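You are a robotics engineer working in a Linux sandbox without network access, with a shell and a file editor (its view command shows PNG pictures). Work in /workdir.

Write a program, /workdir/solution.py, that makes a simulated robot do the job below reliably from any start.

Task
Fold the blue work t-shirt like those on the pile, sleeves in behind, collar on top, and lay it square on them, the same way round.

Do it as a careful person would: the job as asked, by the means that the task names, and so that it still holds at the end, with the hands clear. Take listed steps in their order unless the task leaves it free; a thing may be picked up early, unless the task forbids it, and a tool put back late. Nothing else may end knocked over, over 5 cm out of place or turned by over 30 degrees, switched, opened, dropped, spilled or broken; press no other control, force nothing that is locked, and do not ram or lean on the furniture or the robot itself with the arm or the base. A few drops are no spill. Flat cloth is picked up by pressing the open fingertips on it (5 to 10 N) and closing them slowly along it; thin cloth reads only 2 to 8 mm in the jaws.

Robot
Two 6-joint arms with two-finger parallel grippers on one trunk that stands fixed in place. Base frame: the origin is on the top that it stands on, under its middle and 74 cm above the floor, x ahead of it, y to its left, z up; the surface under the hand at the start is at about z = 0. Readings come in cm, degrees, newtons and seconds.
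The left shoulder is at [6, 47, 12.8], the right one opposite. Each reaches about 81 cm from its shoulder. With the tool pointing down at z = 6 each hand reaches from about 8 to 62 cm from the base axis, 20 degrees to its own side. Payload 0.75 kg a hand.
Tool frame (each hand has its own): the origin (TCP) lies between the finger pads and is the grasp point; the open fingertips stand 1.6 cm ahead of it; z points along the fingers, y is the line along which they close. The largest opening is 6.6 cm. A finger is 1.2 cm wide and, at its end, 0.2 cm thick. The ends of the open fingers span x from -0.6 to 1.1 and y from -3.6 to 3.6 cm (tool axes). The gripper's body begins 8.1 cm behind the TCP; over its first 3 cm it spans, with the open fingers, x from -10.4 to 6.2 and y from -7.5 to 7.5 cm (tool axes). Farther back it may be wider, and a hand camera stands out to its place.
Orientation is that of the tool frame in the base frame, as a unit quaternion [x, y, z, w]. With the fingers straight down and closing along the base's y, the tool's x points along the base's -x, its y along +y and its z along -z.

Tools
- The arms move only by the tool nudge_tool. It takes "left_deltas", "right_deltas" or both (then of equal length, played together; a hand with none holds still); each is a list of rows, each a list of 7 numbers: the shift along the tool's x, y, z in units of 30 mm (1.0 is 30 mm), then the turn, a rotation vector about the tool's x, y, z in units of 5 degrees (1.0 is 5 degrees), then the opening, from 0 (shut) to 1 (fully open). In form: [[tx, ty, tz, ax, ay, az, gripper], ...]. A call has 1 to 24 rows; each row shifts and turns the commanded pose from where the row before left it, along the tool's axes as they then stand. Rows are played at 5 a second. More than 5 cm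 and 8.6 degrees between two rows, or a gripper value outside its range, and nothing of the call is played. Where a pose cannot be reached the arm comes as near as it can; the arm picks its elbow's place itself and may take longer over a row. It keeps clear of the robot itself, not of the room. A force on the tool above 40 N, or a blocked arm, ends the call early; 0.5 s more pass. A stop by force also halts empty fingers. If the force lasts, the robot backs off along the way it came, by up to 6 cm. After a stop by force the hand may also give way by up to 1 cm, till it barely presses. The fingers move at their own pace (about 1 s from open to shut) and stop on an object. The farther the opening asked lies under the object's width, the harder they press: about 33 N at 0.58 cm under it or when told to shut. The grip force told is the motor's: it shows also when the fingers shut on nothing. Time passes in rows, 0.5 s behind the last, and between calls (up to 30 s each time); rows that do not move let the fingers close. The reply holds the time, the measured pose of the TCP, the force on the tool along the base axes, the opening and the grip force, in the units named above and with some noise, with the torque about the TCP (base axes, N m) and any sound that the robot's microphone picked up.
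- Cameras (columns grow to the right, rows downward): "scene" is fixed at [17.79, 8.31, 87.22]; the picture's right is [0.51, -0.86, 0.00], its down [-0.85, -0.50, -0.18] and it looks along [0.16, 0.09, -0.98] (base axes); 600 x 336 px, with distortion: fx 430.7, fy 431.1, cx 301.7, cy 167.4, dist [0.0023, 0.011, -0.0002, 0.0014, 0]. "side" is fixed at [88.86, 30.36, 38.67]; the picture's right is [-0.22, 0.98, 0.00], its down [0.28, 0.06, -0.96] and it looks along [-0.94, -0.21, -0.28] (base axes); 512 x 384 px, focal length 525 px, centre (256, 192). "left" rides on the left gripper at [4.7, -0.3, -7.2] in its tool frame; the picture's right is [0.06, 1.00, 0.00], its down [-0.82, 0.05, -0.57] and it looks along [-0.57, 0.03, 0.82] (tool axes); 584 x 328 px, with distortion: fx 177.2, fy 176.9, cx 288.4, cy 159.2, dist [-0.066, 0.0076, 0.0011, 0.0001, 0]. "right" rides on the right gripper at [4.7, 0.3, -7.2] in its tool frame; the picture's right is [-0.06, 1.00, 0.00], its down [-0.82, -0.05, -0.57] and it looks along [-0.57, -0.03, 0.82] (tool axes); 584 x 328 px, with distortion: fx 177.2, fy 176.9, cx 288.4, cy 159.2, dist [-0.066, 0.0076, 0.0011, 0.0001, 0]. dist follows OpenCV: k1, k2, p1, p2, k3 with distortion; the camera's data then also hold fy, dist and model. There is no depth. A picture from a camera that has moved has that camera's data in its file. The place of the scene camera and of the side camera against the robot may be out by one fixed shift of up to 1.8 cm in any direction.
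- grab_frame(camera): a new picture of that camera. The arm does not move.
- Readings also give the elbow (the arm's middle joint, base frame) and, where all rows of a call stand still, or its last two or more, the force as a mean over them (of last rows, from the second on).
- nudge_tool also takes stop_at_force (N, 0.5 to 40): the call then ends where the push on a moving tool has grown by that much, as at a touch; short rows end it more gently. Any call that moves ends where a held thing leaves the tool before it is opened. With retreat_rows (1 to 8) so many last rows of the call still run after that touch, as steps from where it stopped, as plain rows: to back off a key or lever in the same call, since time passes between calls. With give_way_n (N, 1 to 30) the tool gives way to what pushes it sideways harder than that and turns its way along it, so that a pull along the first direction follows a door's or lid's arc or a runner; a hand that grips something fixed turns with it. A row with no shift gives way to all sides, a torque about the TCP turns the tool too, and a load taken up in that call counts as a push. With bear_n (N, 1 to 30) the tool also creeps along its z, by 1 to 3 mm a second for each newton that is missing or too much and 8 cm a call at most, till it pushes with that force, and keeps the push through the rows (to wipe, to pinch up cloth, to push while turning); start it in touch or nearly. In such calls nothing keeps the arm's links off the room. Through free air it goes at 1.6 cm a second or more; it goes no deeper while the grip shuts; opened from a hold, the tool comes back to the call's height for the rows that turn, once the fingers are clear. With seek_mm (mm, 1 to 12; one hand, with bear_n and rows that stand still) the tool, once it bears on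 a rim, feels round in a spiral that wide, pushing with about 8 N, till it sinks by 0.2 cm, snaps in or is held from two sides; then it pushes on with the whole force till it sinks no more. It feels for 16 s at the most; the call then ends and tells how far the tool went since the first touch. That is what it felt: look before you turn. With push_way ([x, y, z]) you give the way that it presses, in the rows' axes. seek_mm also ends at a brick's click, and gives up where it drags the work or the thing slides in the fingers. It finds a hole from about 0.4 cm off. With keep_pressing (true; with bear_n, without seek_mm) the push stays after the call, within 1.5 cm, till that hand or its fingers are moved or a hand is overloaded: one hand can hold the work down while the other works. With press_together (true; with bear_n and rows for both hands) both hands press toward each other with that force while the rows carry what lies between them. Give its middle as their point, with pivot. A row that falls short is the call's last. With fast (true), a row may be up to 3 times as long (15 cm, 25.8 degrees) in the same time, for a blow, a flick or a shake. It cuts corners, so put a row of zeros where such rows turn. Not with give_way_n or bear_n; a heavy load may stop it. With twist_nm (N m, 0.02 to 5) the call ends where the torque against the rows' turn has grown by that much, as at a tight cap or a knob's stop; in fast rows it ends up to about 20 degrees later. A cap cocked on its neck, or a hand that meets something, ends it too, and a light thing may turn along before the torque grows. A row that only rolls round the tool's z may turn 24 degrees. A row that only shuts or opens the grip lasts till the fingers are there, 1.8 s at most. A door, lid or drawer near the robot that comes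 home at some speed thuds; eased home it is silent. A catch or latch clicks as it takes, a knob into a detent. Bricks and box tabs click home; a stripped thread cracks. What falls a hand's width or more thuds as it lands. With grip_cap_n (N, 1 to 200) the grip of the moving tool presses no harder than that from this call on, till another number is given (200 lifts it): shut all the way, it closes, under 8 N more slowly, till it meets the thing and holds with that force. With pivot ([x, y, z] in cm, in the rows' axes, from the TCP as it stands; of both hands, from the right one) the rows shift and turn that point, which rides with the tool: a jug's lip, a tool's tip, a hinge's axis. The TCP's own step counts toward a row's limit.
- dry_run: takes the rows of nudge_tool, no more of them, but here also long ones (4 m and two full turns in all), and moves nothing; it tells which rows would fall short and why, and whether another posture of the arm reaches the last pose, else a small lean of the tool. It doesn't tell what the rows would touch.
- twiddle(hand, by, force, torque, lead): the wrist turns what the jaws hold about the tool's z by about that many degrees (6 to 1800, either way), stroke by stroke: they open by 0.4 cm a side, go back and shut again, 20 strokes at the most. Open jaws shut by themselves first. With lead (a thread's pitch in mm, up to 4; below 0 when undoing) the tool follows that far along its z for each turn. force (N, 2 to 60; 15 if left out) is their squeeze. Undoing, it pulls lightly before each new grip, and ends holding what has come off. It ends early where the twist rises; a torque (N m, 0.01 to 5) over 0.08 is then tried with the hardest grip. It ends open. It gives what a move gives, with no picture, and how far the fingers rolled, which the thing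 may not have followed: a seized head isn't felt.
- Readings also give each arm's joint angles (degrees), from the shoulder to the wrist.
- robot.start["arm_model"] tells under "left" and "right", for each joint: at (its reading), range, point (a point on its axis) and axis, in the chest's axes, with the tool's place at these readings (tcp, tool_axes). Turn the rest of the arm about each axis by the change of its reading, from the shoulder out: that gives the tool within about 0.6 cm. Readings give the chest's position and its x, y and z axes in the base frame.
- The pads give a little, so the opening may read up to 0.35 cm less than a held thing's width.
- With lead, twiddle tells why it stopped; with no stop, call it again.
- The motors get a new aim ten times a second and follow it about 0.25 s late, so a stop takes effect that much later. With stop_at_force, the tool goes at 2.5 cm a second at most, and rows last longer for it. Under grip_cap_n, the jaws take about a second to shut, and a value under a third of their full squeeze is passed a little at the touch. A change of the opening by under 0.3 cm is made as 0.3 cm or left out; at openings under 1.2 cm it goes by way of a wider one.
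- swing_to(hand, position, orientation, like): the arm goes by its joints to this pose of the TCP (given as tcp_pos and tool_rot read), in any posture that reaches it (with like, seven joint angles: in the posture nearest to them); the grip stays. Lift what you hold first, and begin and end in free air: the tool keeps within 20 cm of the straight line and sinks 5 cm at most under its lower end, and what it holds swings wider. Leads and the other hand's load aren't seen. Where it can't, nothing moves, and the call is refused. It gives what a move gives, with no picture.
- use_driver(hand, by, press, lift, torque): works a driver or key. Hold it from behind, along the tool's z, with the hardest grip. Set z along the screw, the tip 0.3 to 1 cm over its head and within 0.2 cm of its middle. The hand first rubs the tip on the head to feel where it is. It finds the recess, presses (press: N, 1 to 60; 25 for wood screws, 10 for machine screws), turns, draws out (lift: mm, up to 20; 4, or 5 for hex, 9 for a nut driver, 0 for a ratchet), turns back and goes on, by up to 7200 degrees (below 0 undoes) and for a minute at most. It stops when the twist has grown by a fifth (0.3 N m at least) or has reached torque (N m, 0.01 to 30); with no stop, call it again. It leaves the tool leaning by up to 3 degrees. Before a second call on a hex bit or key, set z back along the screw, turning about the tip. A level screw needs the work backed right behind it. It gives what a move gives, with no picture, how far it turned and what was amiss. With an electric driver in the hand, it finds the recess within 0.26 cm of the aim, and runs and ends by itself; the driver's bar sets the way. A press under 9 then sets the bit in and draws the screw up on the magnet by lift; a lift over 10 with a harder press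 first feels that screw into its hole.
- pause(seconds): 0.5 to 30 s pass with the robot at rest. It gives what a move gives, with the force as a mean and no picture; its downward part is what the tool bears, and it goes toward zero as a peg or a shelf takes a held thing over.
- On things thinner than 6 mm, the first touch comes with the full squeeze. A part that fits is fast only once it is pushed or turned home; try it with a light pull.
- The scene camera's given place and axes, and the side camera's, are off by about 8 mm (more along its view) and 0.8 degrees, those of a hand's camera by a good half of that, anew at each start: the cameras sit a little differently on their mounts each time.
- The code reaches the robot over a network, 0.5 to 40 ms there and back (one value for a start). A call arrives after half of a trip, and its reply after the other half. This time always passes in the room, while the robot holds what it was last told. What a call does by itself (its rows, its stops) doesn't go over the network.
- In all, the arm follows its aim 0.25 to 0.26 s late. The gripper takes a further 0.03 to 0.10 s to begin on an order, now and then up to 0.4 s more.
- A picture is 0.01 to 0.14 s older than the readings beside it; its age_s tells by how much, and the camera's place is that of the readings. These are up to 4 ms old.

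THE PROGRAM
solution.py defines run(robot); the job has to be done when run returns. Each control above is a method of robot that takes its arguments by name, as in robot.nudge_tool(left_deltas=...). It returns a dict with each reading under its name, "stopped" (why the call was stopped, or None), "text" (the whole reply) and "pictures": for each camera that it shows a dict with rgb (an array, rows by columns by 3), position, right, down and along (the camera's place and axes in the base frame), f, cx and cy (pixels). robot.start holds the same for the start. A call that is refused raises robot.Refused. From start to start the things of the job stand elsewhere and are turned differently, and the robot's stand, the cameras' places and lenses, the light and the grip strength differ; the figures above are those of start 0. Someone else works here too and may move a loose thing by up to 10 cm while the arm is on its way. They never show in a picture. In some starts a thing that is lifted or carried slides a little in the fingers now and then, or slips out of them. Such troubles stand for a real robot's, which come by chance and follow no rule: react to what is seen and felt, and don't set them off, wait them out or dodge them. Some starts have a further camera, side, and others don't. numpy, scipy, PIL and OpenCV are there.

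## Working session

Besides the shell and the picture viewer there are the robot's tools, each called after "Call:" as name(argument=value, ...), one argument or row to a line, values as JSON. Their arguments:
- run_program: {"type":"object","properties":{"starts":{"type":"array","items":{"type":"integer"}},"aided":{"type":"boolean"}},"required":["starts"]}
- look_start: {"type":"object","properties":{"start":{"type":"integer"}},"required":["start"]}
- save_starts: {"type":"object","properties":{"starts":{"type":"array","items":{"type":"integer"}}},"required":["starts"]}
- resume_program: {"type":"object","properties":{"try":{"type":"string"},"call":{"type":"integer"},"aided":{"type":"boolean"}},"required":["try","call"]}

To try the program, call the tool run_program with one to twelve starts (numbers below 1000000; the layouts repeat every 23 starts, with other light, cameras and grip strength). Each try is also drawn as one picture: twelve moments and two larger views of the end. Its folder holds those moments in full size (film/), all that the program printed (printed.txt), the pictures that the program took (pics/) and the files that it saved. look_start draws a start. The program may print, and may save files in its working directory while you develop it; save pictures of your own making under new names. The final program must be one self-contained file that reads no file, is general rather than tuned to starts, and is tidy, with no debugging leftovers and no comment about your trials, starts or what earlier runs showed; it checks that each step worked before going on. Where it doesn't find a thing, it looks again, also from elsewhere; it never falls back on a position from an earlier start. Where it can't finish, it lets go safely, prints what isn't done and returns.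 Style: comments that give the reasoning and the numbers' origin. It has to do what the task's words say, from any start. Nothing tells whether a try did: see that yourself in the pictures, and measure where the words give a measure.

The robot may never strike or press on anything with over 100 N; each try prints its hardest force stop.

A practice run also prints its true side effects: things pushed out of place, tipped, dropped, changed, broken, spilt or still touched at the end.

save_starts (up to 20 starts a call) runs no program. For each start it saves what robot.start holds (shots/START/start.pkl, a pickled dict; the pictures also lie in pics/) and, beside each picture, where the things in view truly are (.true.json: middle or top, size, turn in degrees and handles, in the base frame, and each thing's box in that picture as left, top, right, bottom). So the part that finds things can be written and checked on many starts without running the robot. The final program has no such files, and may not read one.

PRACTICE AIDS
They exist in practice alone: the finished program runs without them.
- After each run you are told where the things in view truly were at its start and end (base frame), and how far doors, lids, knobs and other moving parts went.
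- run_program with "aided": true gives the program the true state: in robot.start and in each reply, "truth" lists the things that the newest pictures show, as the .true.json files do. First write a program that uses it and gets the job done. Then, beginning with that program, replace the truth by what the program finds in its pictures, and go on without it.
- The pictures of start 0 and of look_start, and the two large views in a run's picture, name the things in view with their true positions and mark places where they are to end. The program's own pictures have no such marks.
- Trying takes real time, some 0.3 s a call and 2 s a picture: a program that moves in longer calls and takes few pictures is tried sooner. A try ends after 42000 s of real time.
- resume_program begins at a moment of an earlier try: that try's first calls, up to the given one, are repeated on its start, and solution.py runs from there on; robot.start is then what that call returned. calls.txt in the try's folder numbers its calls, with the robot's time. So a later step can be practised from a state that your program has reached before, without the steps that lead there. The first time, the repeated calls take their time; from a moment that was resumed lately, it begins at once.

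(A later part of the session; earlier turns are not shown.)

```bash
cd /workdir; cat src/vision.py src/sight.py src/shove.py
```

```text
import cv2, numpy as np
from scipy.optimize import least_squares
from scipy.spatial.transform import Rotation as Rot
from scipy import ndimage

UNSEEN, TABLE, CLOTH, BEYOND = 0, 1, 2, 3
PLATES = np.array([[6., 47.], [6., -47.]])
PLATE_HALF = 10.2
PX = 4.
MAP_X, MAP_Y = (-26., 82.), (-100., 100.)
GRID = np.stack(np.meshgrid(np.arange(*MAP_X, 1 / PX), np.arange(*MAP_Y, 1 / PX), indexing='ij'), -1)

def unit(v):
    v = np.asarray(v, float)
    return v / np.maximum(np.linalg.norm(v, axis=-1, keepdims=True), 1e-9)
def heading(deg):
    return np.stack([np.cos(np.radians(deg)), np.sin(np.radians(deg))], -1)
def angle(v):
    return float(np.degrees(np.arctan2(v[1], v[0])))
def cell(p):
    return (np.asarray(p, float)[..., :2] - [MAP_X[0], MAP_Y[0]]) * PX
def sample(image, p, order=0):
    return ndimage.map_coordinates(image, np.moveaxis(cell(p), -1, 0), order=order, mode='constant')

class View:
    def __init__(s, picture, side):
        s.flip = np.array([1., side, 1.])
        s.pos = np.array(picture['position'], float) * s.flip
        s.axes = np.array([picture[k] for k in ('right', 'down', 'along')], float) * s.flip
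        s.focal = np.array([picture['f'], picture.get('fy', picture['f'])])
        s.centre = np.array([picture['cx'], picture['cy']])
        s.dist = np.array(picture.get('dist', np.zeros(5)), float)
        rgb = cv2.GaussianBlur(np.asarray(picture['rgb'], np.float32), (0, 0), .7) + 3
        patch = s.read(rgb, GRID[cell([5, 0]).astype(int)[0]:cell([48, 0]).astype(int)[0]:4, 220:580:4], 0).reshape(-1, 3)
        patch = patch[patch.min(1) > 0]
        light = patch.sum(1)
        white = np.median(patch[light >= .8 * np.percentile(light, 95)], 0)
        s.rgb = rgb / white
        smooth = cv2.GaussianBlur(s.rgb, (0, 0), .8)
        blue, green = np.log(smooth[..., 2] / smooth[..., 0]), np.log(smooth[..., 1] / smooth[..., 0])
        light = s.rgb.mean(2)
        s.label = np.full(light.shape, UNSEEN, np.uint8)
        s.label[(blue < -.17) & (light > .15)] = BEYOND
        s.label[blue > .22] = CLOTH
        s.label[(blue > .22) & (green > .5)] = BEYOND
        s.label[(light > .64) & (np.abs(blue) < .17)] = TABLE
        s.edges = {k: s.outline(k) for k in (TABLE, CLOTH)}
    def mirror(s):
        s.pos, s.axes = s.pos * [1, -1, 1], s.axes * [1, -1, 1]
    def pixel(s, p, z):
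        q = (np.concatenate([p[..., :2], np.full_like(p[..., :1], z)], -1) - s.pos) @ s.axes.T
        xy = q[..., :2] / np.maximum(q[..., 2:], 1e-3)
        r = (xy * xy).sum(-1, keepdims=True)
        px = xy * (1 + s.dist[0] * r + s.dist[1] * r * r) * s.focal + s.centre
        return np.where(r < 6, px, -99).astype(np.float32)
    def read(s, image, p, z, how=cv2.INTER_LINEAR):
        return cv2.remap(image, s.pixel(p, z), None, how)
    def rays(s, px):
        K = np.array([[s.focal[0], 0, s.centre[0]], [0, s.focal[1], s.centre[1]], [0, 0, 1]])
        xy = cv2.undistortPoints(px.reshape(-1, 1, 2).astype(float), K, s.dist).reshape(-1, 2)
        return np.c_[xy, np.ones(len(xy))]
    def outline(s, kind):
        """Border of one kind: ray of each point, ray of a neighbour along the border and outside it, and what lies outside"""
        soft = cv2.GaussianBlur((s.label == kind).astype(np.float32), (0, 0), 1.2)
        gx, gy = cv2.Sobel(soft, cv2.CV_32F, 1, 0, scale=1 / 8), cv2.Sobel(soft, cv2.CV_32F, 0, 1, scale=1 / 8)
        inside = (soft > .5).astype(np.uint8)
        rim = inside > cv2.erode(inside, np.ones((3, 3), np.uint8))
        rim[:4], rim[-4:], rim[:, :4], rim[:, -4:] = 0, 0, 0, 0
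        v, u = np.nonzero(rim & (np.hypot(gx, gy) > .15))
        if not len(v): v, u = np.array([5]), np.array([5])
        g = np.c_[gx[v, u], gy[v, u]]
        out = -unit(g)
        px = np.c_[u, v] + out * ((soft[v, u] - .5) / np.maximum(np.linalg.norm(g, axis=1), .1))[:, None]
        beyond = ndimage.map_coordinates(s.label, (px + 3.5 * out).T[::-1], order=0, mode='nearest')
        return s.rays(px), s.rays(px + out[:, ::-1] * [1, -1]), s.rays(px + out), beyond
    def ground(s, rays, z, nudge=np.zeros(6)):
        d = rays @ s.axes @ Rot.from_rotvec(np.radians(nudge[:3])).as_matrix().T
        o = s.pos + nudge[3:]
        return o[:2] + d[:, :2] * ((o[2] - z) / np.maximum(-d[:, 2], .05))[:, None]
    def border(s, kind, z, nudge=np.zeros(6)):
        rays, along, out, beyond = s.edges[kind]
        p = s.ground(rays, z, nudge)
        t = unit(s.ground(along, z, nudge) - p)
        n = t[:, ::-1] * [1, -1]
        return p, n * np.sign(((s.ground(out, z, nudge) - p) * n).sum(1))[:, None], beyond
    def settle(s, nudge):
        s.axes, s.pos = s.axes @ Rot.from_rotvec(np.radians(nudge[:3])).as_matrix().T, s.pos + nudge[3:]

SIDES = np.array([[1., 0], [-1, 0], [0, 1], [0, -1]])
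SIDE_FROM = (44., 0., 40., 40.)
OCTAGON = heading(np.array([-135., -90, -45, 0, 45, 90, 135]))

def mode(values, width):
    v = np.sort(values)
    count = np.searchsorted(v, v + width) - np.arange(len(v))
    i = count.argmax()
    return float(np.median(v[i:i + count[i]])), int(count[i])

def register(views, spreads, table=None):
    """Correct the views' poses by the base plates and the table's edges."""
    fixed = table is not None
    table = np.array(table, float) if fixed else np.full(4, np.nan)
    x = np.zeros((len(views), 6))
    for gate in (6., 4., 2.5, 1.2, .7):
        found, seen = [], [[] for _ in SIDES]
        for i, v in enumerate(views):
            p, n, beyond = v.border(TABLE, .2, x[i])
            close = np.linalg.norm(p - v.pos[:2], axis=1) < 1.7 * v.pos[2]
            for centre in PLATES:
                for normal in OCTAGON:
                    d = p - centre
                    ok = close & (beyond == UNSEEN) & (n @ normal < -.95) & (np.abs(d @ [normal[1], -normal[0]]) < 3.2 + gate) & (np.abs(d @ normal - PLATE_HALF) < gate)
                    if ok.sum() >= 4:
                        middle, count = mode(d[ok] @ normal, 1.)
                        ok &= np.abs(d @ normal - middle) < .6
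                        found.append((i, v.edges[TABLE][0][ok], normal, centre @ normal + PLATE_HALF, None, min(1, count / 15)))
            for k, normal in enumerate(SIDES):
                ok = close & (beyond == BEYOND) & (n @ normal > .96) & (p @ normal > SIDE_FROM[k])
                if fixed:
                    ok &= np.abs(p @ normal - table[k]) < 2 * gate
                if ok.sum() >= 25:
                    middle, count = mode(p[ok] @ normal, gate)
                    ok &= np.abs(p @ normal - middle) < gate
                    if count >= 25:
                        found.append((i, v.edges[TABLE][0][ok], normal, None, k, 1.5))
                        seen[k].append(middle)
        if not fixed:
            table = np.array([np.median(m) if m else np.nan for m in seen])
        found = [(i, rays[::max(1, len(rays) // 25)], *rest) for i, rays, *rest in found]
        def residuals(z):
            nudges, sides = z[:-4].reshape(-1, 6), z[-4:]
            r = [((views[i].ground(rays, .2, nudges[i]) @ normal) - (at if k is None else sides[k])) * weight / .15 / np.sqrt(len(rays))
                 for i, rays, normal, at, k, weight in found]
            return np.concatenate(r + [(nudges / spreads).ravel(), (sides - np.nan_to_num(table)) * (20 if fixed else .01)])
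        z = least_squares(residuals, np.r_[x.ravel(), np.nan_to_num(table)], loss='soft_l1', max_nfev=8).x
        x = z[:-4].reshape(-1, 6)
        if not fixed:
            table = np.where(np.isnan(table), np.nan, z[-4:])
    for v, nudge in zip(views, x):
        v.settle(nudge)
    for i, v in enumerate(views):
        v.nudge = x[i]
        v.marks = (sum(f[0] == i and f[4] is None for f in found), sum(f[0] == i and f[4] is not None for f in found))
    return table
SCENE_SPREAD = np.array([.7, .7, .7, 1.2, 1.2, 1.6])
HAND_SPREAD = np.array([3., 3., 3., .6, .6, .6])
from vision import *

class Outline:
    """A closed pattern outline as points 1 cm apart with outward normals. Axes: across the shirt, and toward its collar."""
    def __init__(s, half):
        half = np.array(half, float) * [1, -1]
        s.corners = np.r_[half, half[::-1] * [-1, 1]]
        points, normals = [], []
        for a, b in zip(s.corners, np.roll(s.corners, -1, 0)):
            n = int(round(np.linalg.norm(b - a)))
            points += [a + (b - a) * (k + .5) / n for k in range(n)]
            normals += [unit(b - a)[::-1] * [-1, 1]] * n
        s.points, s.normals = np.array(points), np.array(normals)
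        s.u, s.v = s.points[:, 0], -s.points[:, 1]

TOP = [(0, 1.8), (4, 1.4), (7.3, 0), (8.8, 1.6)]
LENGTH, HALF_BODY, HALF_FOLDED, FOLDED_LENGTH = 65., 23.5, 14., 35.4
SHIRT = Outline(TOP + [(20.3, 6), (36.5, 17), (28, 28.5), (23.7, 25.5), (HALF_BODY, LENGTH)])
PILE = Outline(np.array(TOP + [(HALF_FOLDED, 4.2), (13.2, FOLDED_LENGTH)]) - [0, FOLDED_LENGTH / 2])
PILE_TOP = 5.9

def turned(p, deg):
    c, s = heading(deg)
    return np.asarray(p, float) @ np.array([[c, s], [-s, c]])
def placed(pose, p):
    return turned(p, pose[2]) + pose[:2]
def local(pose, p):
    return turned(np.asarray(p, float) - pose[:2], -pose[2])
def spot(pose, u, v):
    return placed(pose, [u, -v])
def wrap(deg, turn=360):
    return (deg + turn / 2) % turn - turn / 2
def mirrored(pose):
    return np.array([pose[0], -pose[1], wrap(180 - pose[2])])
def signed_distance(mask):
    inside, outside = (cv2.distanceTransform(m.astype(np.uint8), cv2.DIST_L2, 5) for m in (mask, ~mask))
    return cv2.GaussianBlur(np.where(mask, .5 - inside, outside - .5) / PX, (0, 0), 1.)
def filled(polygon):
    mask = np.zeros(GRID.shape[:2], np.uint8)
    cv2.fillPoly(mask, [np.round(cell(polygon)[:, ::-1] * 16).astype(np.int32)], 1, shift=4)
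    return mask > 0
PILE_DISTANCE = signed_distance(filled(PILE.corners + [25, 0]))
def from_pile(pose, p):
    q = cell(local(pose, p) + [25, 0])
    return ndimage.map_coordinates(PILE_DISTANCE, np.moveaxis(q, -1, 0), order=1, mode='nearest')

class Plan:
    """The cloth at one height, seen from above and merged from all views."""
    def __init__(s, views, table, z=.4, pile=None, hanging=False):
        s.views = views
        vote, weight, free = (np.zeros(GRID.shape[:2], np.float32) for _ in range(3))
        s.rgb, colour_weight = np.zeros((*GRID.shape[:2], 3), np.float32), vote + 1e-6
        for v in views:
            says = cv2.GaussianBlur(np.float32([0, -1, 1, -1])[v.label], (0, 0), .7)
            says = v.read(says, GRID, z)
            if pile is not None:
                rim = placed(pile, PILE.corners * 1.1)
                shadow = np.r_[rim, v.pos[:2] + (rim - v.pos[:2]) * v.pos[2] / (v.pos[2] - PILE_TOP - 1)]
                says[filled(cv2.convexHull(shadow.astype(np.float32))[:, 0])] = 0
            sharp = (v.focal[0] * v.pos[2] / (((GRID - v.pos[:2])**2).sum(-1) + v.pos[2]**2))**3
            vote, weight, free = vote + says * sharp, weight + np.abs(says) * sharp, np.minimum(free, says)
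            s.rgb += v.read(v.rgb, GRID, z) * (np.abs(says) * sharp)[..., None]
            colour_weight += np.abs(says) * sharp
        s.rgb /= colour_weight[..., None]
        far, near, left, right = np.nan_to_num(table, nan=99) - .7
        x, y = GRID[..., 0], GRID[..., 1]
        top = (x < min(far, 70)) & (x > -min(near, 12)) & (y < left) & (y > -right) & (np.hypot(x, y) > 5)
        s.known = top & (weight > .3)
        cloth = s.known & (vote > 0)
        if hanging:
            cloth &= free > -.5
        cloth = ndimage.binary_fill_holes(cv2.morphologyEx(cloth.astype(np.uint8), cv2.MORPH_OPEN, np.ones((3, 3), np.uint8)))
        parts, count = ndimage.label(cloth)
        sizes = np.bincount(parts.ravel(), minlength=2)[1:] / PX**2
        s.cloth = np.isin(parts, 1 + np.flatnonzero(sizes > max(15, .15 * sizes.max())))
        s.known |= s.cloth
        s.area = s.cloth.sum() / PX**2
        s.evidence = np.where(s.cloth, 1., np.where(s.known, -1., 0.)).astype(np.float32)
        nearest = ndimage.distance_transform_edt(~s.known, return_distances=False, return_indices=True)
        s.distance = signed_distance(s.cloth[tuple(nearest)]).clip(-99, 99)
        s.slope = np.gradient(cv2.GaussianBlur(s.distance, (0, 0), 2.), 1 / PX)
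        s.trusted = cv2.erode(s.known.astype(np.uint8), np.ones((3, 3), np.uint8))

    def search(s, points, normals, turns, anchor=None, solid=None):
        """Pose at which cloth lies just inside the given outline points and none just outside."""
        step, reach = int(PX), int(np.linalg.norm(points, axis=1).max()) + 5
        coarse = cv2.GaussianBlur(s.evidence, (0, 0), 2.)[::step, ::step]
        best = -np.inf, None
        for turn in turns:
            kernel = np.zeros((2 * reach + 1,) * 2, np.float32)
            for offset in (-3, -1.2, 1.2, 3):
                np.add.at(kernel, tuple(np.round(turned(points + offset * normals, turn) + reach).astype(int).T), -np.sign(offset) / 4 / len(points))
            if solid is not None:
                np.add.at(kernel, tuple(np.round(turned(solid, turn) + reach).astype(int).T), 1 / len(solid))
            score = cv2.filter2D(coarse, -1, kernel, borderType=cv2.BORDER_CONSTANT)
            if anchor is not None:
                point, at, slack = anchor
                score -= .1 * (np.linalg.norm(GRID[::step, ::step] + turned(point, turn) - at, axis=-1) / slack)**2
            i = np.unravel_index(score.argmax(), score.shape)
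            if score[i] > best[0]:
                best = score[i], np.r_[GRID[::step, ::step][i], turn]
        return best[1]

    def fit(s, points, normals, pose, weights=1.):
        """Refine a pose; also gives the share of the points in view that lie within 1 cm of the cloth's edge."""
        pose, middle = np.array(pose, float), np.average(points, 0, np.ones(len(points)) * weights)
        for gate in (3, 3, 2, 2, 1.5, 1, 1, .7, .7, .7):
            p, n, pivot = placed(pose, points), turned(normals, pose[2]), placed(pose, middle)
            miss, seen = sample(s.distance, p, 1), sample(s.trusted, p) * weights
            facing = (np.stack([sample(g, p, 1) for g in s.slope], -1) * n).sum(1) > .6
            w = seen * facing / (1 + (miss / gate)**2)**2
            arm = p - pivot
            J = np.c_[n, np.radians(arm[:, 0] * n[:, 1] - arm[:, 1] * n[:, 0])]
            move = np.linalg.solve(J.T @ (J * w[:, None]) + np.diag([.5, .5, .02]), -J.T @ (w * miss))
            pose[2] += move[2]
            pose[:2] = pivot + move[:2] - turned(middle, pose[2])
        return pose, float((seen * facing * (np.abs(miss) < 1)).sum() / max(seen.sum(), .6 * np.sum(np.ones(len(points)) * weights)))

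    def fit_near(s, outline, pose, u, v, radius):
        return s.fit(outline.points, outline.normals, pose, np.exp(-(np.hypot(outline.u - u, outline.v - v) / radius)**4))

    def fit_part(s, part, pose):
        return s.fit(SHIRT.points[part], SHIRT.normals[part], pose)

    def traces(s, pose, part):
        """Share of a part of the pattern that lies within 1 cm of an edge in view."""
        p = placed(pose, SHIRT.points[part])
        return float((sample(s.trusted, p) * (np.abs(sample(s.distance, p, 1)) < 1)).mean())

    def rim(s, start, direction):
        """Where the cloth ends, going from start in this direction (degrees): the median of three rays 1 cm apart."""
        steps = np.arange(0, 60, .1)
        rays = start + np.arange(-1, 2)[:, None, None] * heading(direction + 90) + steps[:, None] * heading(direction)
        outside = sample(s.distance, rays, 1) >= 0
        outside[:, -1] = True
        return start + np.median(steps[outside.argmax(1)]) * heading(direction)

    def ink(s, within):
        """Places of the white and of the yellow lettering."""
        red, blue = s.rgb[..., 0], s.rgb[..., 2]
        inked = within & (red > 1.6 * np.median(red[within]))
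        yellow = inked & (red > 1.15 * blue)
        return GRID[inked & (blue > 1.25 * np.median(blue[within]))], GRID[yellow]

def find_pile(views, table, guess=None, top=PILE_TOP):
    plan = Plan(views, table, top)
    solid = np.mgrid[-12:12.1:2, -14:16.1:2].reshape(2, -1).T * [1, -1]
    if guess is None:
        pose = plan.search(PILE.points, PILE.normals, range(0, 360, 6), solid=solid)
        white, yellow = plan.ink(plan.cloth & (from_pile(pose, GRID) < -4))
        if len(white) and len(yellow) and local(pose, white.mean(0))[1] < local(pose, yellow.mean(0))[1]:
            pose[2] += 180
    else:
        pose = plan.search(PILE.points, PILE.normals, guess[2] + np.arange(-48, 49, 6), (np.zeros(2), guess[:2], 10), solid)
    for gate in (4, 2, 1.2):
        rims, weights = [], []
        for v in views:
            rays, _, _, beyond = v.edges[TABLE]
            p = np.stack([v.ground(rays, z) for z in np.linspace(.6, top - .4, 4)])
            ok = (np.abs(from_pile(pose, p).min(0)) < gate) & (beyond == CLOTH)
            rims.append(p[:, ok])
            weights.append(np.full(ok.sum(), v.focal[0] / np.linalg.norm(v.pos - [*pose[:2], 0]) / 5))
        rims, weights = np.concatenate(rims, 1), np.concatenate(weights)
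        if len(weights) < 40:
            return None, 0.
        pose = least_squares(lambda q: from_pile(q, rims).min(0) * weights, pose, loss='cauchy', f_scale=.4, diff_step=1e-3, x_scale=[1, 1, 4]).x
    pose[2] = wrap(pose[2])
    return pose, float(sample(plan.evidence, placed(pose, solid)).mean())
from arms import *

GYRATION = 178.
FACES = np.array([14.2, 18.4, 14.2, 17.2])
SHOVES = np.array([(face, offset, skew, length) for face, most in enumerate((13, 9, 13, 2)) for offset in (-13, -9, -5, -2, 0, 2, 5, 9, 13) if abs(offset) <= most
                   for skew in (-18, -9, 0, 9, 18) for length in range(2, 43, 2)], float)

def shoved(pose, shove, share=1.):
    """The pile's pose after this share of a shove, the point that is touched, and the inward direction there."""
    face, offset, skew, length = np.moveaxis(shove, -1, 0)
    depth = FACES[face.astype(int)]
    turn = np.degrees(-(depth * np.sin(np.radians(skew)) + offset * np.cos(np.radians(skew))) / GYRATION * length * share)
    inward = pose[..., 2] + 90 * face
    middle = pose[..., :2] + (length * share * np.sinc(turn / 360))[..., None] * heading(inward + skew + turn / 2)
    touch = middle - depth[..., None] * heading(inward + turn) + offset[..., None] * heading(inward + turn + 90)
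    return np.concatenate([middle, (pose[..., 2] + turn)[..., None]], -1), touch, inward + turn

def misfit(pose, goal, slack):
    return np.linalg.norm(wrap(pose - goal) / slack, axis=-1)

def clearance(pose, discs):
    d = discs[:, :2] - pose[..., None, :2]
    over = [np.abs((d * heading(pose[..., None, 2] + turn)).sum(-1)) - half for turn, half in ((0, 14.5), (90, 19))]
    return np.hypot(*np.maximum(over, 0)) + np.minimum(np.maximum(*over), 0) - discs[:, 2]

def plan_shove(start, goal, slack, table, cloth, lean):
    """The first of the best one to three shoves toward goal, and the hand for it."""
    discs = np.r_[[[0, 0, 7.5], [6, 47, 12.5], [6, -47, 12.5]], np.c_[cloth, np.ones(len(cloth))]]
    discs[:, 2] += np.minimum(np.minimum(clearance(start, discs), clearance(goal, discs)) - .8, 0)
    keep_off = np.r_[11, 19, 19, np.full(len(cloth), 4.5)]
    edges = np.nan_to_num(table, nan=99)
    limit = np.max([edges - [16, 9, 16.5, 16.5], SIDES @ start[:2] + .5, SIDES @ goal[:2] + 1], 0)
    def hands_for(pose, shove):
        able = np.ones((2, len(pose)), bool)
        for share in (0, .2, .4, .6, .8, 1):
            now, touch, inward = shoved(pose, shove, share)
            hand = touch - (4 if share in (0, 1) else 1) * heading(inward)
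            body, wrist = (hand - back * np.sin(np.radians(lean)) * heading(inward) for back in (12, HAND))
            able &= (clearance(now, discs) > 0).all(1) & (now[:, :2] @ SIDES.T < limit).all(1)
            able &= (touch @ SIDES.T + 3.3 * np.abs(heading(inward + 90) @ SIDES.T) < edges - .5).all(1)
            able &= (np.linalg.norm(hand[:, None] - discs[:, :2], axis=-1) > keep_off).all(1)
            able &= (np.linalg.norm(body[:, None] - discs[:3, :2], axis=-1) > keep_off[:3]).all(1)
            able &= [(radius(h, wrist) < 62) & ((hand[:, 0] > 12) | (hand[:, 1] * SIGN[h] > 0)) for h in BOTH]
        return able
    poses, spent, firsts, best = start[None], np.zeros(1), None, (misfit(start, goal, slack), None)
    for _ in range(3):
        ends = shoved(poses[:, None], SHOVES)[0]
        costs = spent[:, None] + .55 + .004 * SHOVES[:, 3]
        order = np.argsort((costs + misfit(ends, goal, slack)).ravel())[:9000]
        i, k = np.unravel_index(order, costs.shape)
        able = hands_for(poses[i], SHOVES[k])
        ok = np.flatnonzero(able.any(0))
        ok = ok[np.sort(np.unique(np.round(ends[i[ok], k[ok]] / [3, 3, 12]), axis=0, return_index=True)[1])][:250]
        if not len(ok):
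            break
        firsts = [(SHOVES[k[j]], able[:, j]) if firsts is None else firsts[i[j]] for j in ok]
        poses, spent = ends[i[ok], k[ok]], costs[i[ok], k[ok]]
        if spent[0] + misfit(poses[0], goal, slack) < best[0]:
            best = spent[0] + misfit(poses[0], goal, slack), firsts[0]
    if best[1] is None:
        return None, None
    shove, able = best[1]
    touch = shoved(start, shove, .5)[1]
    return shove, min((h for h, ok in zip(BOTH, able) if ok), key=lambda h: radius(h, touch))
```

```bash
cd /workdir; cat tools/st.py tools/vs.py tools/lk.py tools/m2.py tools/tsh.py tools/ed.py tools/ps.py; ls runs | tail -30
```

```text
# st.py run starts: one line of events per start
import sys,re
for st in sys.argv[2:]:
    out=[];t=0
    for l in open(f'/workdir/runs/{sys.argv[1]}_start{st}/log.txt'):
        m=re.match(r't=([\d.]+)',l)
        if m: t=float(m[1]); continue
        if m:=re.search(r'# span ([\d.]+)',l): out.append('s'+m[1].split('.')[0])
        elif m:=re.search(r"# \d+ lobe\d.*'share': ([\d.]+)",l): out.append('L'+m[1])
        elif m:=re.search(r"# \d+ laid.*'shares': (\[[^]]*\]), 'ink': (\[[^]]*\]), 'near': (\[[^]]*\])",l): out.append(f'LAID@{t:.0f}'+''.join(m.groups()).replace(' ',''))
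        elif m:=re.search(r"# \d+ (\w+)",l):
            if m[1] not in('hang','above','reverse','down','end'): out.append(m[1]+(f'@{t:.0f}' if m[1] in('heap','doubled','done') else ''))
        elif l.startswith('STOPPED'): out.append('!['+re.sub(r'stopped in row \d+ ','',l[8:].strip())[:42]+']')
        elif '# shove' in l: out.append('p')
    print(st,' '.join(out),f'END@{t:.0f}\n')
# vs.py run pattern ncols scale x0 x1 y0 y1 starts... : sheet of the program's plan drawings
import sys,glob,cv2,os; sys.path.insert(0,'/workdir/tools')
from vw import sheet
run,pat,n,sc=sys.argv[1],sys.argv[2],int(sys.argv[3]),float(sys.argv[4]); x0,x1,y0,y1=map(float,sys.argv[5:9]); ims=[]
for a in sys.argv[9:]:
    st,_,ix=a.partition(':')
    fs=sorted(f for p in pat.split(',') for f in glob.glob(f'/workdir/runs/{run}_start{st}/v*_{p}.jpg'))
    if ix: fs=[fs[int(i)] for i in ix.split(',') if -len(fs)<=int(i)<len(fs)]
    for f in fs:
        im=cv2.imread(f)[int((82-x1)*8):int((82-x0)*8),int((100-y1)*8):int((100-y0)*8)]
        im=cv2.resize(im,None,fx=sc/8,fy=sc/8,interpolation=cv2.INTER_AREA); cv2.putText(im,st+' '+os.path.basename(f)[1:-4],(3,14),0,.5,(0,0,255),1); ims.append(im)
print(len(ims)); sheet(ims,n,'/workdir/out/a.png')
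import pickle,glob,re,sys; sys.path[:0]=['/workdir/tools','/workdir/src']
from vw import *
def looks(run,st):
    d=f'/workdir/runs/{run}_start{st}'; L=pickle.load(open(d+'/looks.pkl','rb'))
    fs=sorted((f for f in glob.glob(d+'/pics/*.png') if not f.split('/')[-1].startswith('000')),key=lambda f:int(f.split('/')[-1].split('_')[0])); i=0
    for l in L:
        l['files']=dict(zip(l['cams'],fs[i:i+len(l['cams'])])); i+=len(l['cams'])
    return L
if __name__=='__main__':
    # lk.py run tags cams ncols width [crop l,t,r,b fractions] starts
    run,tags,cams,n,w,crop=sys.argv[1],sys.argv[2].split(','),sys.argv[3].split(','),int(sys.argv[4]),int(sys.argv[5]),list(map(float,sys.argv[6].split(','))); ims=[]
    for st in sys.argv[7:]:
        for c in cams:
            for k,l in enumerate(looks(run,st)):
                if l['tag'] in tags and c in l['files']:
                    im=cv2.imread(l['files'][c]); H,W=im.shape[:2]; im=im[int(crop[1]*H):int(crop[3]*H),int(crop[0]*W):int(crop[2]*W)]
                    im=np.clip(im*(200/np.percentile(im,97)),0,255).astype(np.uint8)
                    im=cv2.resize(im,(w,int(w*im.shape[0]/im.shape[1])),interpolation=cv2.INTER_AREA); cv2.putText(im,f"{st} {k} {l['tag']}",(3,14),0,.5,(0,0,255),1); ims.append(im)
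    print(len(ims)); sheet(ims,n,'/workdir/out/a.png')
"""code-path check with stored pictures"""
import sys; sys.path[:0]=['/workdir/tools','/workdir/src']
from mock import *
d='/tmp/mock_start1'; os.system(f'rm -rf {d}; mkdir -p {d}'); os.chdir(d)
from rp import pic,looks
import job as J
from job import *
J.CAP=9999
A=looks('019','12'); print([(k,l['tag'],l['side']) for k,l in enumerate(A)])
class M(Mock):
    cur=A[0]
    def grab_frame(s,camera):
        if camera=='side': raise s.Refused('no')
        if s.q and camera not in s.cur['files'] or s.q and camera in s.used: s.cur=s.q.pop(0); s.used=set()
        s.used.add(camera)
        return {'pictures':{camera:pic(s.cur['files'][camera])},'truth':s.truth}
    def show(s,*ks): s.cur=A[ks[0]]; s.q=[A[k] for k in ks[1:]]; s.used=set()
for other in (0,1):
    r=M(12); r.show(0,1); j=Job(r); v=j.survey()
    if j.arms.side!=A[6]['side']: j.mirror()
    j.pile=A[6]['pile'].copy(); r.show(6); v=j.views()
    plan,hem=j.spread(v)
    if other: j.home[1]*=-1
    log('DOUBLE',other); g=j.double(plan,hem)
    if other: break
    r.show(8); v=j.views(); f=j.see_doubled(v,g); j.pile=np.array([37.3,29,0.]); j.fold_sides(v,*f); j.inspect()
    log('front'); j.pile=A[6]['pile'].copy(); r.show(4); j.arms.pose[N][4]=0; j.arms.pose[P][4]=0; j.arms.go(j.pair(36,-5,52,74)); r.show(5); print(j.trail(74)); j.recover()
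import sys,os,json,time; sys.path[:0]=['/workdir/src']; os.makedirs('/tmp/mock_start1',exist_ok=True); os.chdir('/tmp/mock_start1')
from shove import *
rng=np.random.default_rng(0)
def move(p,goal,slack,cloth,lean,table):
    out=[]
    for _ in range(7):
        if misfit(p,goal,slack)<1: break
        sh,h=plan_shove(p,goal,slack,table,cloth,lean)
        if sh is None and misfit(p,goal,slack)>1.6: out.append('!'); sh,h=plan_shove(p,goal,slack,table+5,cloth[:0],lean/2)
        if sh is None: out.append('none'); break
        p=shoved(p,sh+[0,rng.normal(0,.4),rng.normal(0,2),rng.normal(0,.6)])[0]; out.append(h+str(int(sh[0]))+':'+str(int(sh[3])))
    return p,' '.join(out)+f' ={misfit(p,goal,slack):.1f}'
t0=time.time()
import glob,re
TB={}
for f in sorted(glob.glob('/workdir/runs/0*/log.txt')):
    m=re.search(r'# table (\[[^]]*\])',open(f).read())
    if m:
        t=eval(m[1],{'nan':np.nan}); k=int(f.split('start')[-1].split('/')[0])%23
        if k not in TB or not np.isnan(t[2]): TB[k]=t
print({k:(v[0],v[2]) for k,v in sorted(TB.items())})
for k in range(23): TB.setdefault(k,[59.5,0,69.5,0])
for st in range(0,23,int(sys.argv[1])):
    T=json.load(open(f'/workdir/shots/{st}/pics/000_scene.true.json'))['things']
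    try: pl=[t for t in T if t['name'].startswith('folded')][0]; tee=[t for t in T if t['name'].startswith('blue')][0]
    except IndexError: continue
    B=st in(2,3,12,14,18,19); y=pl['yaw']%180
    home=np.array([*pl['centre'][:2],y-180*B]); cl=np.array(tee['corners'])[:,:2]
    if home[1]<0: home=mirrored(home); cl=cl*[1,-1]
    table=np.array([73,5,64.6,np.nan]) if B else np.array([TB[st][0],np.nan,TB[st][2],np.nan])
    p,a=(home,'') if home[1]>49 else move(home,np.array([39,min(54,np.nan_to_num(table[2],nan=99)-17.7),90*np.sign(home[2])]),[5,2.5,12],cl,0,table)
    line=f'{st} {np.round(home)} park[{a}]'
    for c,yy in((180,15),(0,23)):
        cloth=np.array([[x,yy-22.5] for x in range(12,62,6)])
        q,b=move(p,np.array([36.5,yy,c]),[3.5,2.5,10],cloth,0,table); q,d=move(q,home,[3.2,3.2,18],np.zeros((0,2)),22,table); line+=f' in{c}[{b}] home[{d}]'
    print(line,flush=True)
print(time.time()-t0)
class Ed:
    def __init__(s,p): s.p=p; s.s=open(p).read()
    def rep(s,a,b):
        assert s.s.count(a)==1,(s.s.count(a),a); s.s=s.s.replace(a,b)
    def between(s,a,b,new):
        i=s.s.index(a); j=s.s.index(b,i); s.s=s.s[:i]+new+s.s[j:]
    def save(s): open(s.p,'w').write(s.s)
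# ps.py run starts: pushes
import sys,re
for st in sys.argv[2:]:
    print('--',st); F=0
    for l in open(f'/workdir/runs/{sys.argv[1]}_start{st}/log.txt'):
        if '# table' in l: print(l.strip().split(' 1.0')[0][:80])
        if '# shove' in l: cur=l.strip()[8:]; F=[]; 
        elif l.startswith('t=') and F!=0: F.append(re.search(r't(\d+) e\[([^]]*)\] F\[([^]]*)\]',l).groups())
        elif l.startswith('STOPPED push'): cur+=' STOP '+l[13:].replace('the force on the tool passed its limit at','')[:45].strip()
        elif '# pile' in l: print(cur,'=>',l.strip()[7:], '|',F[1] if len(F)>1 else ''); F=0
018_start18
018_start19
018_start21
018_start5
018_start7
018_start8
019_start0
019_start1
019_start12
019_start14
019_start16
019_start2
019_start3
019_start4
019_start5
019_start7
019_start8
019_start9
020_start0
020_start1
020_start10
020_start12
020_start14
020_start16
020_start2
020_start3
020_start5
020_start7
020_start8
020_start9
```

```bash
cd /workdir; python tools/st.py 020 0 1 2 3 5 7 8 9 10 12 14 16; python tools/st.py 019 0 1 2 3 4 5 7 8 9 12 14 16; python tools/ps.py 020 0 2 12 8 | cut -c1-230
```

```text
0 heap@4 tail s74 L1.82 L0.0 s55 LAID@74[0.98,1.0][0.25,-18.92][-20.2,-21.4] tuck doubled@97 p p p p p p p p ![the pile does not come beside the shirt] END@184

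1 p heap@17 tail s69 L0.0 L0.0 tail s75 L0.0 L0.0 tail s75 L0.0 L0.0 tail s74 L0.0 L0.0 tail s75 L0.0 L0.0 ![the corners are not found] END@181

2 p p heap@27 tail s74 L1.91 L0.0 s55 LAID@80[0.86,0.97][1.85,-16.8][-20.5,-22.8] tuck doubled@105 p p p p doubled@144 ready ![a row fell short] END@168

3 p p heap@27 tail s74 L1.92 L0.0 s54 LAID@89[0.97,0.87][0.69,-16.21][-19.1,-23.3] tuck doubled@114 p p p doubled@146 ready ![a row fell short] END@165

5 p p p heap@34 tail s73 L0.0 L0.0 tail s75 L0.0 L0.0 tail s74 L0.0 L0.0 tail s74 L0.0 L0.0 tail s75 L1.87 L0.0 s63 ![the corners are not found] END@186

7 p p heap@26 tail s75 L0.0 L0.0 tail s76 L0.0 L0.0 tail s76 L0.0 L0.0 tail s76 L0.0 L0.0 ![dev cap] END@163

8 p p heap@25 tail s74 L1.68 L0.0 s58 LAID@88[0.91,0.85][][-21.1,-21.7] s59 LAID@114[1.0,0.77][0.89,-16.43][-20.6,-22.0] tuck doubled@138 p p p p p p p p doubled@219 ![the cross fold is out of place] END@219

9 p heap@15 tail s74 L0.0 L0.0 tail s75 L0.0 L0.0 tail s74 L0.0 L0.0 tail s73 L0.0 L0.0 tail s75 L0.0 L0.0 ![the corners are not found] END@178

10 p heap@16 tail s74 L0.0 L0.0 tail s75 L0.0 L0.0 tail s75 L0.0 L0.0 tail s75 L0.0 L0.0 tail s74 L0.0 L0.0 ![the corners are not found] END@171

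12 p p heap@28 tail s74 L1.72 L0.0 s55 LAID@81[1.0,1.0][-0.54,-16.96][-19.1,-21.0] tuck doubled@102 p ![push (right hand): the force on the tool p] p p ![push (right hand): the force on the tool p] p p doubled@153 ready done@176 p p p done@202 END@202

14 p p heap@24 tail s73 L1.95 L0.0 s47 tail s73 L1.82 L0.0 s55 LAID@126[0.98,0.98][-0.68,-17.8][-19.8,-21.0] tuck doubled@150 ![the chest is not on top] LAID@152[0.03,1.0][][-0.0,0.0] ![dev cap] END@152

16 heap@4 ![(left hand): the held thing left the tool;] heap@22 tail ![a row fell short] ![a row fell short] ![a row fell short] ![a row fell short] ![a row fell short] ![a row fell short] ![a row fell short] END@48

0 heap@4 tail s74 L0.94 L0.9 ![the pinch is empty] ![in recover a row fell short] END@64

1 p heap@17 tail s69 L0.88 L0.31 ![the pinch is empty] ![in recover a row fell short] heap@77 tail s76 L0.0 L0.0 L0.0 L0.0 L0.0 L0.0 tail tail s68 L0.94 L0.84 ![the pinch is empty] heap@197 ![dev cap] END@205

2 p p heap@27 tail s74 L0.98 L0.15 s55 LAID@89[0.97,0.97][1.11,-17.7][-19.2,-20.7] tuck doubled@114 doubled@129 p p p ready ![a row fell short] p p p LAID@203[0.0,0.81][][-1.0,-0.0] ![dev cap] END@203

3 p p heap@27 tail s74 L0.82 L0.54 L0.82 L0.52 L0.82 L0.66 tail s73 L0.38 L0.98 s55 LAID@134[0.0,0.99][][-23.6,0.0] heap@134 tail s74 L0.54 L0.8 L0.76 L0.86 s65 ![dev cap] END@203

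4 heap@3 tail s73 L0.79 L0.85 L0.65 L0.83 L0.61 L0.81 tail s69 L0.26 L0.46 L0.25 L0.26 L0.19 L0.44 tail tail s73 L0.85 L0.81 ![the pinch is empty] ![in recover a row fell short] heap@173 tail tail s55 ![dev cap] END@206

5 p p heap@26 tail s74 L0.9 L0.67 ![the pinch is empty] heap@92 tail s75 L0.89 L0.95 ![the pinch is empty] ![in recover a row fell short] heap@152 tail s75 L0.59 L0.88 ![the pinch is empty] END@211

7 p p heap@26 tail s75 L0.9 L0.81 ![the pinch is empty] heap@88 tail tail s60 tail s76 L0.34 L0.97 ![(right hand): the held thing left the tool] heap@166 ![no corner of the shirt is in reach] heap@166 ![no corner of the shirt is in reach] heap@166 ![no corner of the shirt is in reach] heap@166 ![no corner of the shirt is in reach] heap@166 ![no corner of the shirt is in reach] heap@166 ![no corner of the shirt is in reach] END@166

8 p p p p heap@44 tail s75 L0.99 L0.16 ![the pinch is empty] ![in recover a row fell short] END@108

9 p heap@15 tail s74 L0.94 L0.31 ![the pinch is empty] ![in recover a row fell short] heap@75 tail s73 L0.27 L0.78 L0.23 L0.83 L0.28 L0.84 tail s75 L0.84 L0.64 L0.87 L0.55 ![the pinch is empty] END@200

12 p p heap@28 tail s74 L0.97 L0.9 s55 LAID@90[0.98,1.0][-0.52,-17.54][-19.4,-20.9] tuck doubled@110 doubled@120 p p p ready ![a row fell short] p p p heap@192 tail s74 L0.72 L0.98 s63 ![dev cap] END@242

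14 p p heap@24 tail s74 L0.99 L0.36 s54 LAID@81[1.0,0.96][-0.43,-18.25][-20.4,-20.9] tuck doubled@104 doubled@119 p p p p ready ![a row fell short] p p p LAID@199[0.0,0.79][][-6.9,0.0] heap@199 ![dev cap] END@211

16 heap@4 tail s75 L0.95 L0.65 ![the pinch is empty] heap@68 tail s74 L0.73 L0.91 ![the pinch is empty] heap@136 tail s75 L0.88 L0.98 ![the pinch is empty] ![in recover a row fell short] END@200

-- 0
# table [59.0, nan, nan, 59.4] pile [36.3, 60.0, 94.0]
[36.3, 60.0, 94.0] [2.0, 0.0, 18.0, 30.0] P goal [37.3, 30.9, 0.0] => [35.9, 30.9, 56.3] wanted [36.7, 30.7, 51.7] 0.99 | ('0', '0.1, 0.1, 0.0', '-11.0, 2.0, 1.0')
[35.9, 30.9, 56.3] [0.0, 13.0, -18.0, 8.0] P goal [37.3, 30.9, 0.0] => [44.0, 34.9, 36.0] wanted [42.9, 34.6, 35.8] 0.95 | ('0', '0.0, -0.3, 0.2', '7.0, -6.0, -1.0')
[44.0, 34.9, 36.0] [1.0, 5.0, 9.0, 14.0] P goal [37.3, 30.9, 0.0] => [37.0, 47.1, 5.3] wanted [37.6, 47.1, 0.8] 1.0 | ('0', '0.1, -0.2, -0.2', '10.0, -8.0, -4.0')
[37.0, 47.1, 5.3] [3.0, -2.0, 18.0, 18.0] P goal [37.3, 30.9, 0.0] => [41.2, 28.3, -12.1] wanted [41.1, 29.7, -14.5] 0.99 | ('0', '-0.1, 0.3, 0.1', '-11.0, 1.0, 1.0')
[41.2, 28.3, -12.1] [2.0, -5.0, -18.0, 4.0] P goal [37.3, 30.9, 0.0] => [36.6, 28.2, 5.4] wanted [37.5, 30.0, -0.3] 1.0 | ('0', '0.1, -0.1, -0.6', '18.0, -5.0, -3.0')
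[36.6, 28.2, 5.4] [0.0, 5.0, 18.0, 4.0] P goal [37.3, 30.9, 0.0] => [40.4, 29.4, -4.7] wanted [40.4, 29.4, -6.4] 1.0 | ('0', '-0.2, 0.1, 0.1', '-8.0, 3.0, 0.0')
[40.4, 29.4, -4.7] [2.0, 0.0, -18.0, 4.0] P goal [37.3, 30.9, 0.0] => [35.3, 28.6, 7.2] wanted [36.6, 30.8, 1.0] 1.0 | ('0', '0.1, -0.1, -0.6', '18.0, -6.0, -2.0')
[35.3, 28.6, 7.2] [2.0, 13.0, 0.0, 8.0] P goal [37.3, 30.9, 0.0] => [26.2, 30.0, -26.8] wanted [27.5, 29.9, -26.3] 0.99 | ('0', '0.1, 0.1, -0.7', '12.0, -13.0, -3.0')
-- 2
# table [73.9, 4.7, nan, 64.9] pile [29.7, -15.1, -106.2]
[29.7, 15.1, -73.8] [1.0, 0.0, 18.0, 10.0] P goal [39.0, 47.2, -90.0] => [38.5, 17.1, -94.0] wanted [38.7, 19.3, -92.1] 1.0 | ('0', '0.1, -0.1, -0.4', '3.0, -9.0, -2.0')
[38.5, 17.1, -94.0] [2.0, 0.0, 0.0, 30.0] P goal [39.0, 47.2, -90.0] => [41.3, 47.1, -94.5] wanted [40.6, 47.0, -94.0] 1.0 | ('0', '-0.0, -0.3, -0.4', '10.0, -6.0, -4.0')
[41.3, 47.1, -94.5] [0.0, -13.0, 18.0, 18.0] P goal [37.3, 31.3, 0.0] => [49.7, 33.5, -47.5] wanted [51.7, 33.0, -48.3] 1.0 | ('0', '-0.2, 0.2, -0.0', '-9.0, 5.0, 1.0')
[49.7, 33.5, -47.5] [3.0, 0.0, -18.0, 8.0] P goal [37.3, 31.3, 0.0] => [42.0, 27.6, -35.7] wanted [42.9, 29.4, -33.8] 1.0 | ('0', '0.2, 0.4, -0.7', '18.0, 0.0, -2.0')
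[42.0, 27.6, -35.7] [2.0, -13.0, -18.0, 6.0] P goal [37.3, 31.3, 0.0] => [34.6, 31.7, -10.5] wanted [37.3, 31.2, -3.3] 1.0 | ('0', '0.9, -2.1, 1.3', '15.0, -7.0, 14.0')
[34.6, 31.7, -10.5] [0.0, -13.0, -9.0, 2.0] P goal [37.3, 31.3, 0.0] => [37.1, 32.2, 2.2] wanted [36.5, 31.2, -0.8] 1.0 | ('0', '0.0, 0.4, -0.2', '-5.0, 10.0, 0.0')
-- 12
# table [73.3, 4.8, nan, 64.9] pile [26.8, -13.3, -92.1]
[26.8, 13.3, -87.9] [1.0, -2.0, 9.0, 12.0] P goal [39.0, 47.2, -90.0] => [38.9, 14.3, -93.0] wanted [38.7, 15.2, -91.3] 1.0 | ('0', '-0.1, 0.3, -0.3', '-5.0, 10.0, 1.0')
[38.9, 14.3, -93.0] [2.0, 0.0, 0.0, 32.0] P goal [39.0, 47.2, -90.0] => [40.3, 46.8, -90.9] wanted [40.5, 46.2, -93.0] 1.0 | ('0', '0.1, -0.1, -0.5', '13.0, -7.0, -4.0')
[40.3, 46.8, -90.9] [0.0, -13.0, 9.0, 16.0] P goal [37.3, 29.0, 0.0] STOP stopped in row 3 (right hand):  52 N (the rea => [40.1, 41.3, -86.4] wanted [43.3, 39.4, -63.6] 0.98 | ('0', '-1.7, 31.1, 1.3', '-8.0, -5.0, 1.0')
[40.1, 41.3, -86.4] [1.0, -9.0, -9.0, 10.0] P goal [37.3, 29.0, 0.0] => [48.3, 44.0, -65.2] wanted [49.6, 43.6, -48.5] 0.99 | ('0', '-0.4, 0.2, -0.3', '-13.0, 7.0, 2.0')
[48.3, 44.0, -65.2] [3.0, -2.0, -18.0, 20.0] P goal [37.3, 29.0, 0.0] STOP stopped in row 14 (right hand):  42 N (the re => [31.8, 35.6, -16.0] wanted [38.8, 40.8, -41.9] 1.0 | ('0', '3.5, 2.4, 1.4', '-8.0, -2.0, 0.0')
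[31.8, 35.6, -16.0] [3.0, -2.0, 18.0, 6.0] P goal [37.3, 29.0, 0.0] => [29.5, 30.5, -24.7] wanted [31.7, 29.6, -22.6] 1.0 | ('0', '0.4, 1.9, 0.8', '-12.0, 9.0, 20.0')
[29.5, 30.5, -24.7] [0.0, -13.0, 9.0, 8.0] P goal [37.3, 29.0, 0.0] => [38.7, 29.5, 1.5] wanted [37.4, 30.2, 2.7] 1.0 | ('0', '0.1, 0.6, -0.4', '-6.0, 10.0, 2.0')
[38.7, 29.5, 1.5] [3.0, 2.0, 9.0, 24.0] P goal [26.8, 13.3, -87.9] => [36.2, 6.7, -32.1] wanted [35.6, 6.1, -34.5] 1.0 | ('22', '1.7, 2.2, 1.0', '-11.0, 11.0, 14.0')
[36.2, 6.7, -32.1] [2.0, 9.0, 18.0, 12.0] N goal [26.8, 13.3, -87.9] => [33.2, 13.9, -81.8] wanted [27.2, 14.1, -82.2] 1.0 | ('22', '2.3, -0.1, 1.4', '5.0, -7.0, 17.0')
[33.2, 13.9, -81.8] [3.0, -2.0, 9.0, 6.0] P goal [26.8, 13.3, -87.9] => [27.7, 12.5, -81.3] wanted [27.4, 12.2, -83.1] 1.0 | ('22', '2.3, 1.9, 0.6', '23.0, -6.0, 12.0')
-- 8
# table [54.7, nan, 64.9, nan] pile [28.2, 15.9, 82.8]
[28.2, 15.9, 82.8] [0.0, 13.0, 0.0, 10.0] P goal [39.0, 47.2, 90.0] => [33.8, 25.8, 41.2] wanted [32.9, 24.5, 41.0] 1.0 | ('0', '0.2, -0.1, -0.3', '2.0, -10.0, -2.0')
[33.8, 25.8, 41.2] [0.0, -9.0, 9.0, 22.0] P goal [39.0, 47.2, 90.0] => [40.4, 46.7, 86.7] wanted [39.8, 46.3, 88.5] 0.88 | ('0', '-0.1, -0.3, -0.0', '-0.0, -1.0, 1.0')
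[40.4, 46.7, 86.7] [2.0, 5.0, 9.0, 18.0] P goal [37.3, 29.9, 0.0] => [34.2, 30.7, 43.1] wanted [35.8, 29.7, 45.3] 1.0 | ('0', '-0.2, 0.3, -0.1', '-11.0, 2.0, -1.0')
[34.2, 30.7, 43.1] [2.0, -2.0, 9.0, 2.0] P goal [37.3, 29.9, 0.0] => [32.7, 29.0, 42.8] wanted [32.9, 29.1, 43.0] 1.0 | ('0', '0.3, 0.5, -0.3', '12.0, 0.0, -2.0')
[32.7, 29.0, 42.8] [0.0, 9.0, -18.0, 6.0] P goal [37.3, 29.9, 0.0] => [38.8, 31.5, 34.0] wanted [38.3, 31.1, 34.7] 0.97 | ('0', '-0.2, -0.1, 0.1', '3.0, -6.0, -2.0')
[38.8, 31.5, 34.0] [2.0, 2.0, 18.0, 2.0] P goal [37.3, 29.9, 0.0] => [37.4, 30.2, 30.7] wanted [37.6, 30.0, 30.0] 0.99 | ('0', '0.3, 1.2, -0.5', '13.0, 1.0, 1.0')
[37.4, 30.2, 30.7] [2.0, 0.0, 18.0, 2.0] P goal [37.3, 29.9, 0.0] => [35.7, 29.0, 27.7] wanted [36.0, 28.8, 27.8] 1.0 | ('0', '0.4, 1.1, -0.5', '14.0, -1.0, -1.0')
[35.7, 29.0, 27.7] [0.0, 2.0, 18.0, 4.0] P goal [37.3, 29.9, 0.0] => [39.7, 31.7, 19.0] wanted [38.7, 31.6, 19.6] 0.98 | ('0', '-0.1, 0.0, -0.3', '5.0, -9.0, -2.0')
[39.7, 31.7, 19.0] [1.0, -2.0, 18.0, 12.0] P goal [37.3, 29.9, 0.0] => [35.1, 42.9, 1.8] wanted [33.8, 42.1, 4.4] 1.0 | ('0', '-0.2, -0.4, -0.6', '10.0, -10.0, -1.0')
[35.1, 42.9, 1.8] [3.0, -2.0, 9.0, 14.0] P goal [37.3, 29.9, 0.0] => [36.3, 27.3, -3.1] wanted [37.3, 29.1, -1.5] 1.0 | ('0', '-0.1, 0.4, -0.0', '-10.0, 2.0, 1.0')
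```

```bash
cd /workdir; python tools/vs.py 020 heap,tail,lobe1,laid,doubled,ready,done 6 2.4 -5 75 -65 70 12 0 2 | tail -1; ls runs/020_start12 runs/020_start12/film
```

```text
21
runs/020_start12:
calls.txt
film
film.png
log.txt
looks.pkl
pics
printed.txt
solution.py
v03_heap.jpg
v04_tail.jpg
v05_lobe1.jpg
v05_lobe2.jpg
v06_laid.jpg
v06_tuck.jpg
v08_doubled.jpg
v13_doubled.jpg
v13_ready.jpg
v17_done.jpg
v22_done.jpg

runs/020_start12/film:
00_0s.png
01_20s.png
02_42s.png
03_59s.png
04_80s.png
05_93s.png
06_107s.png
07_128s.png
08_151s.png
09_169s.png
10_186s.png
11_203s.png
```

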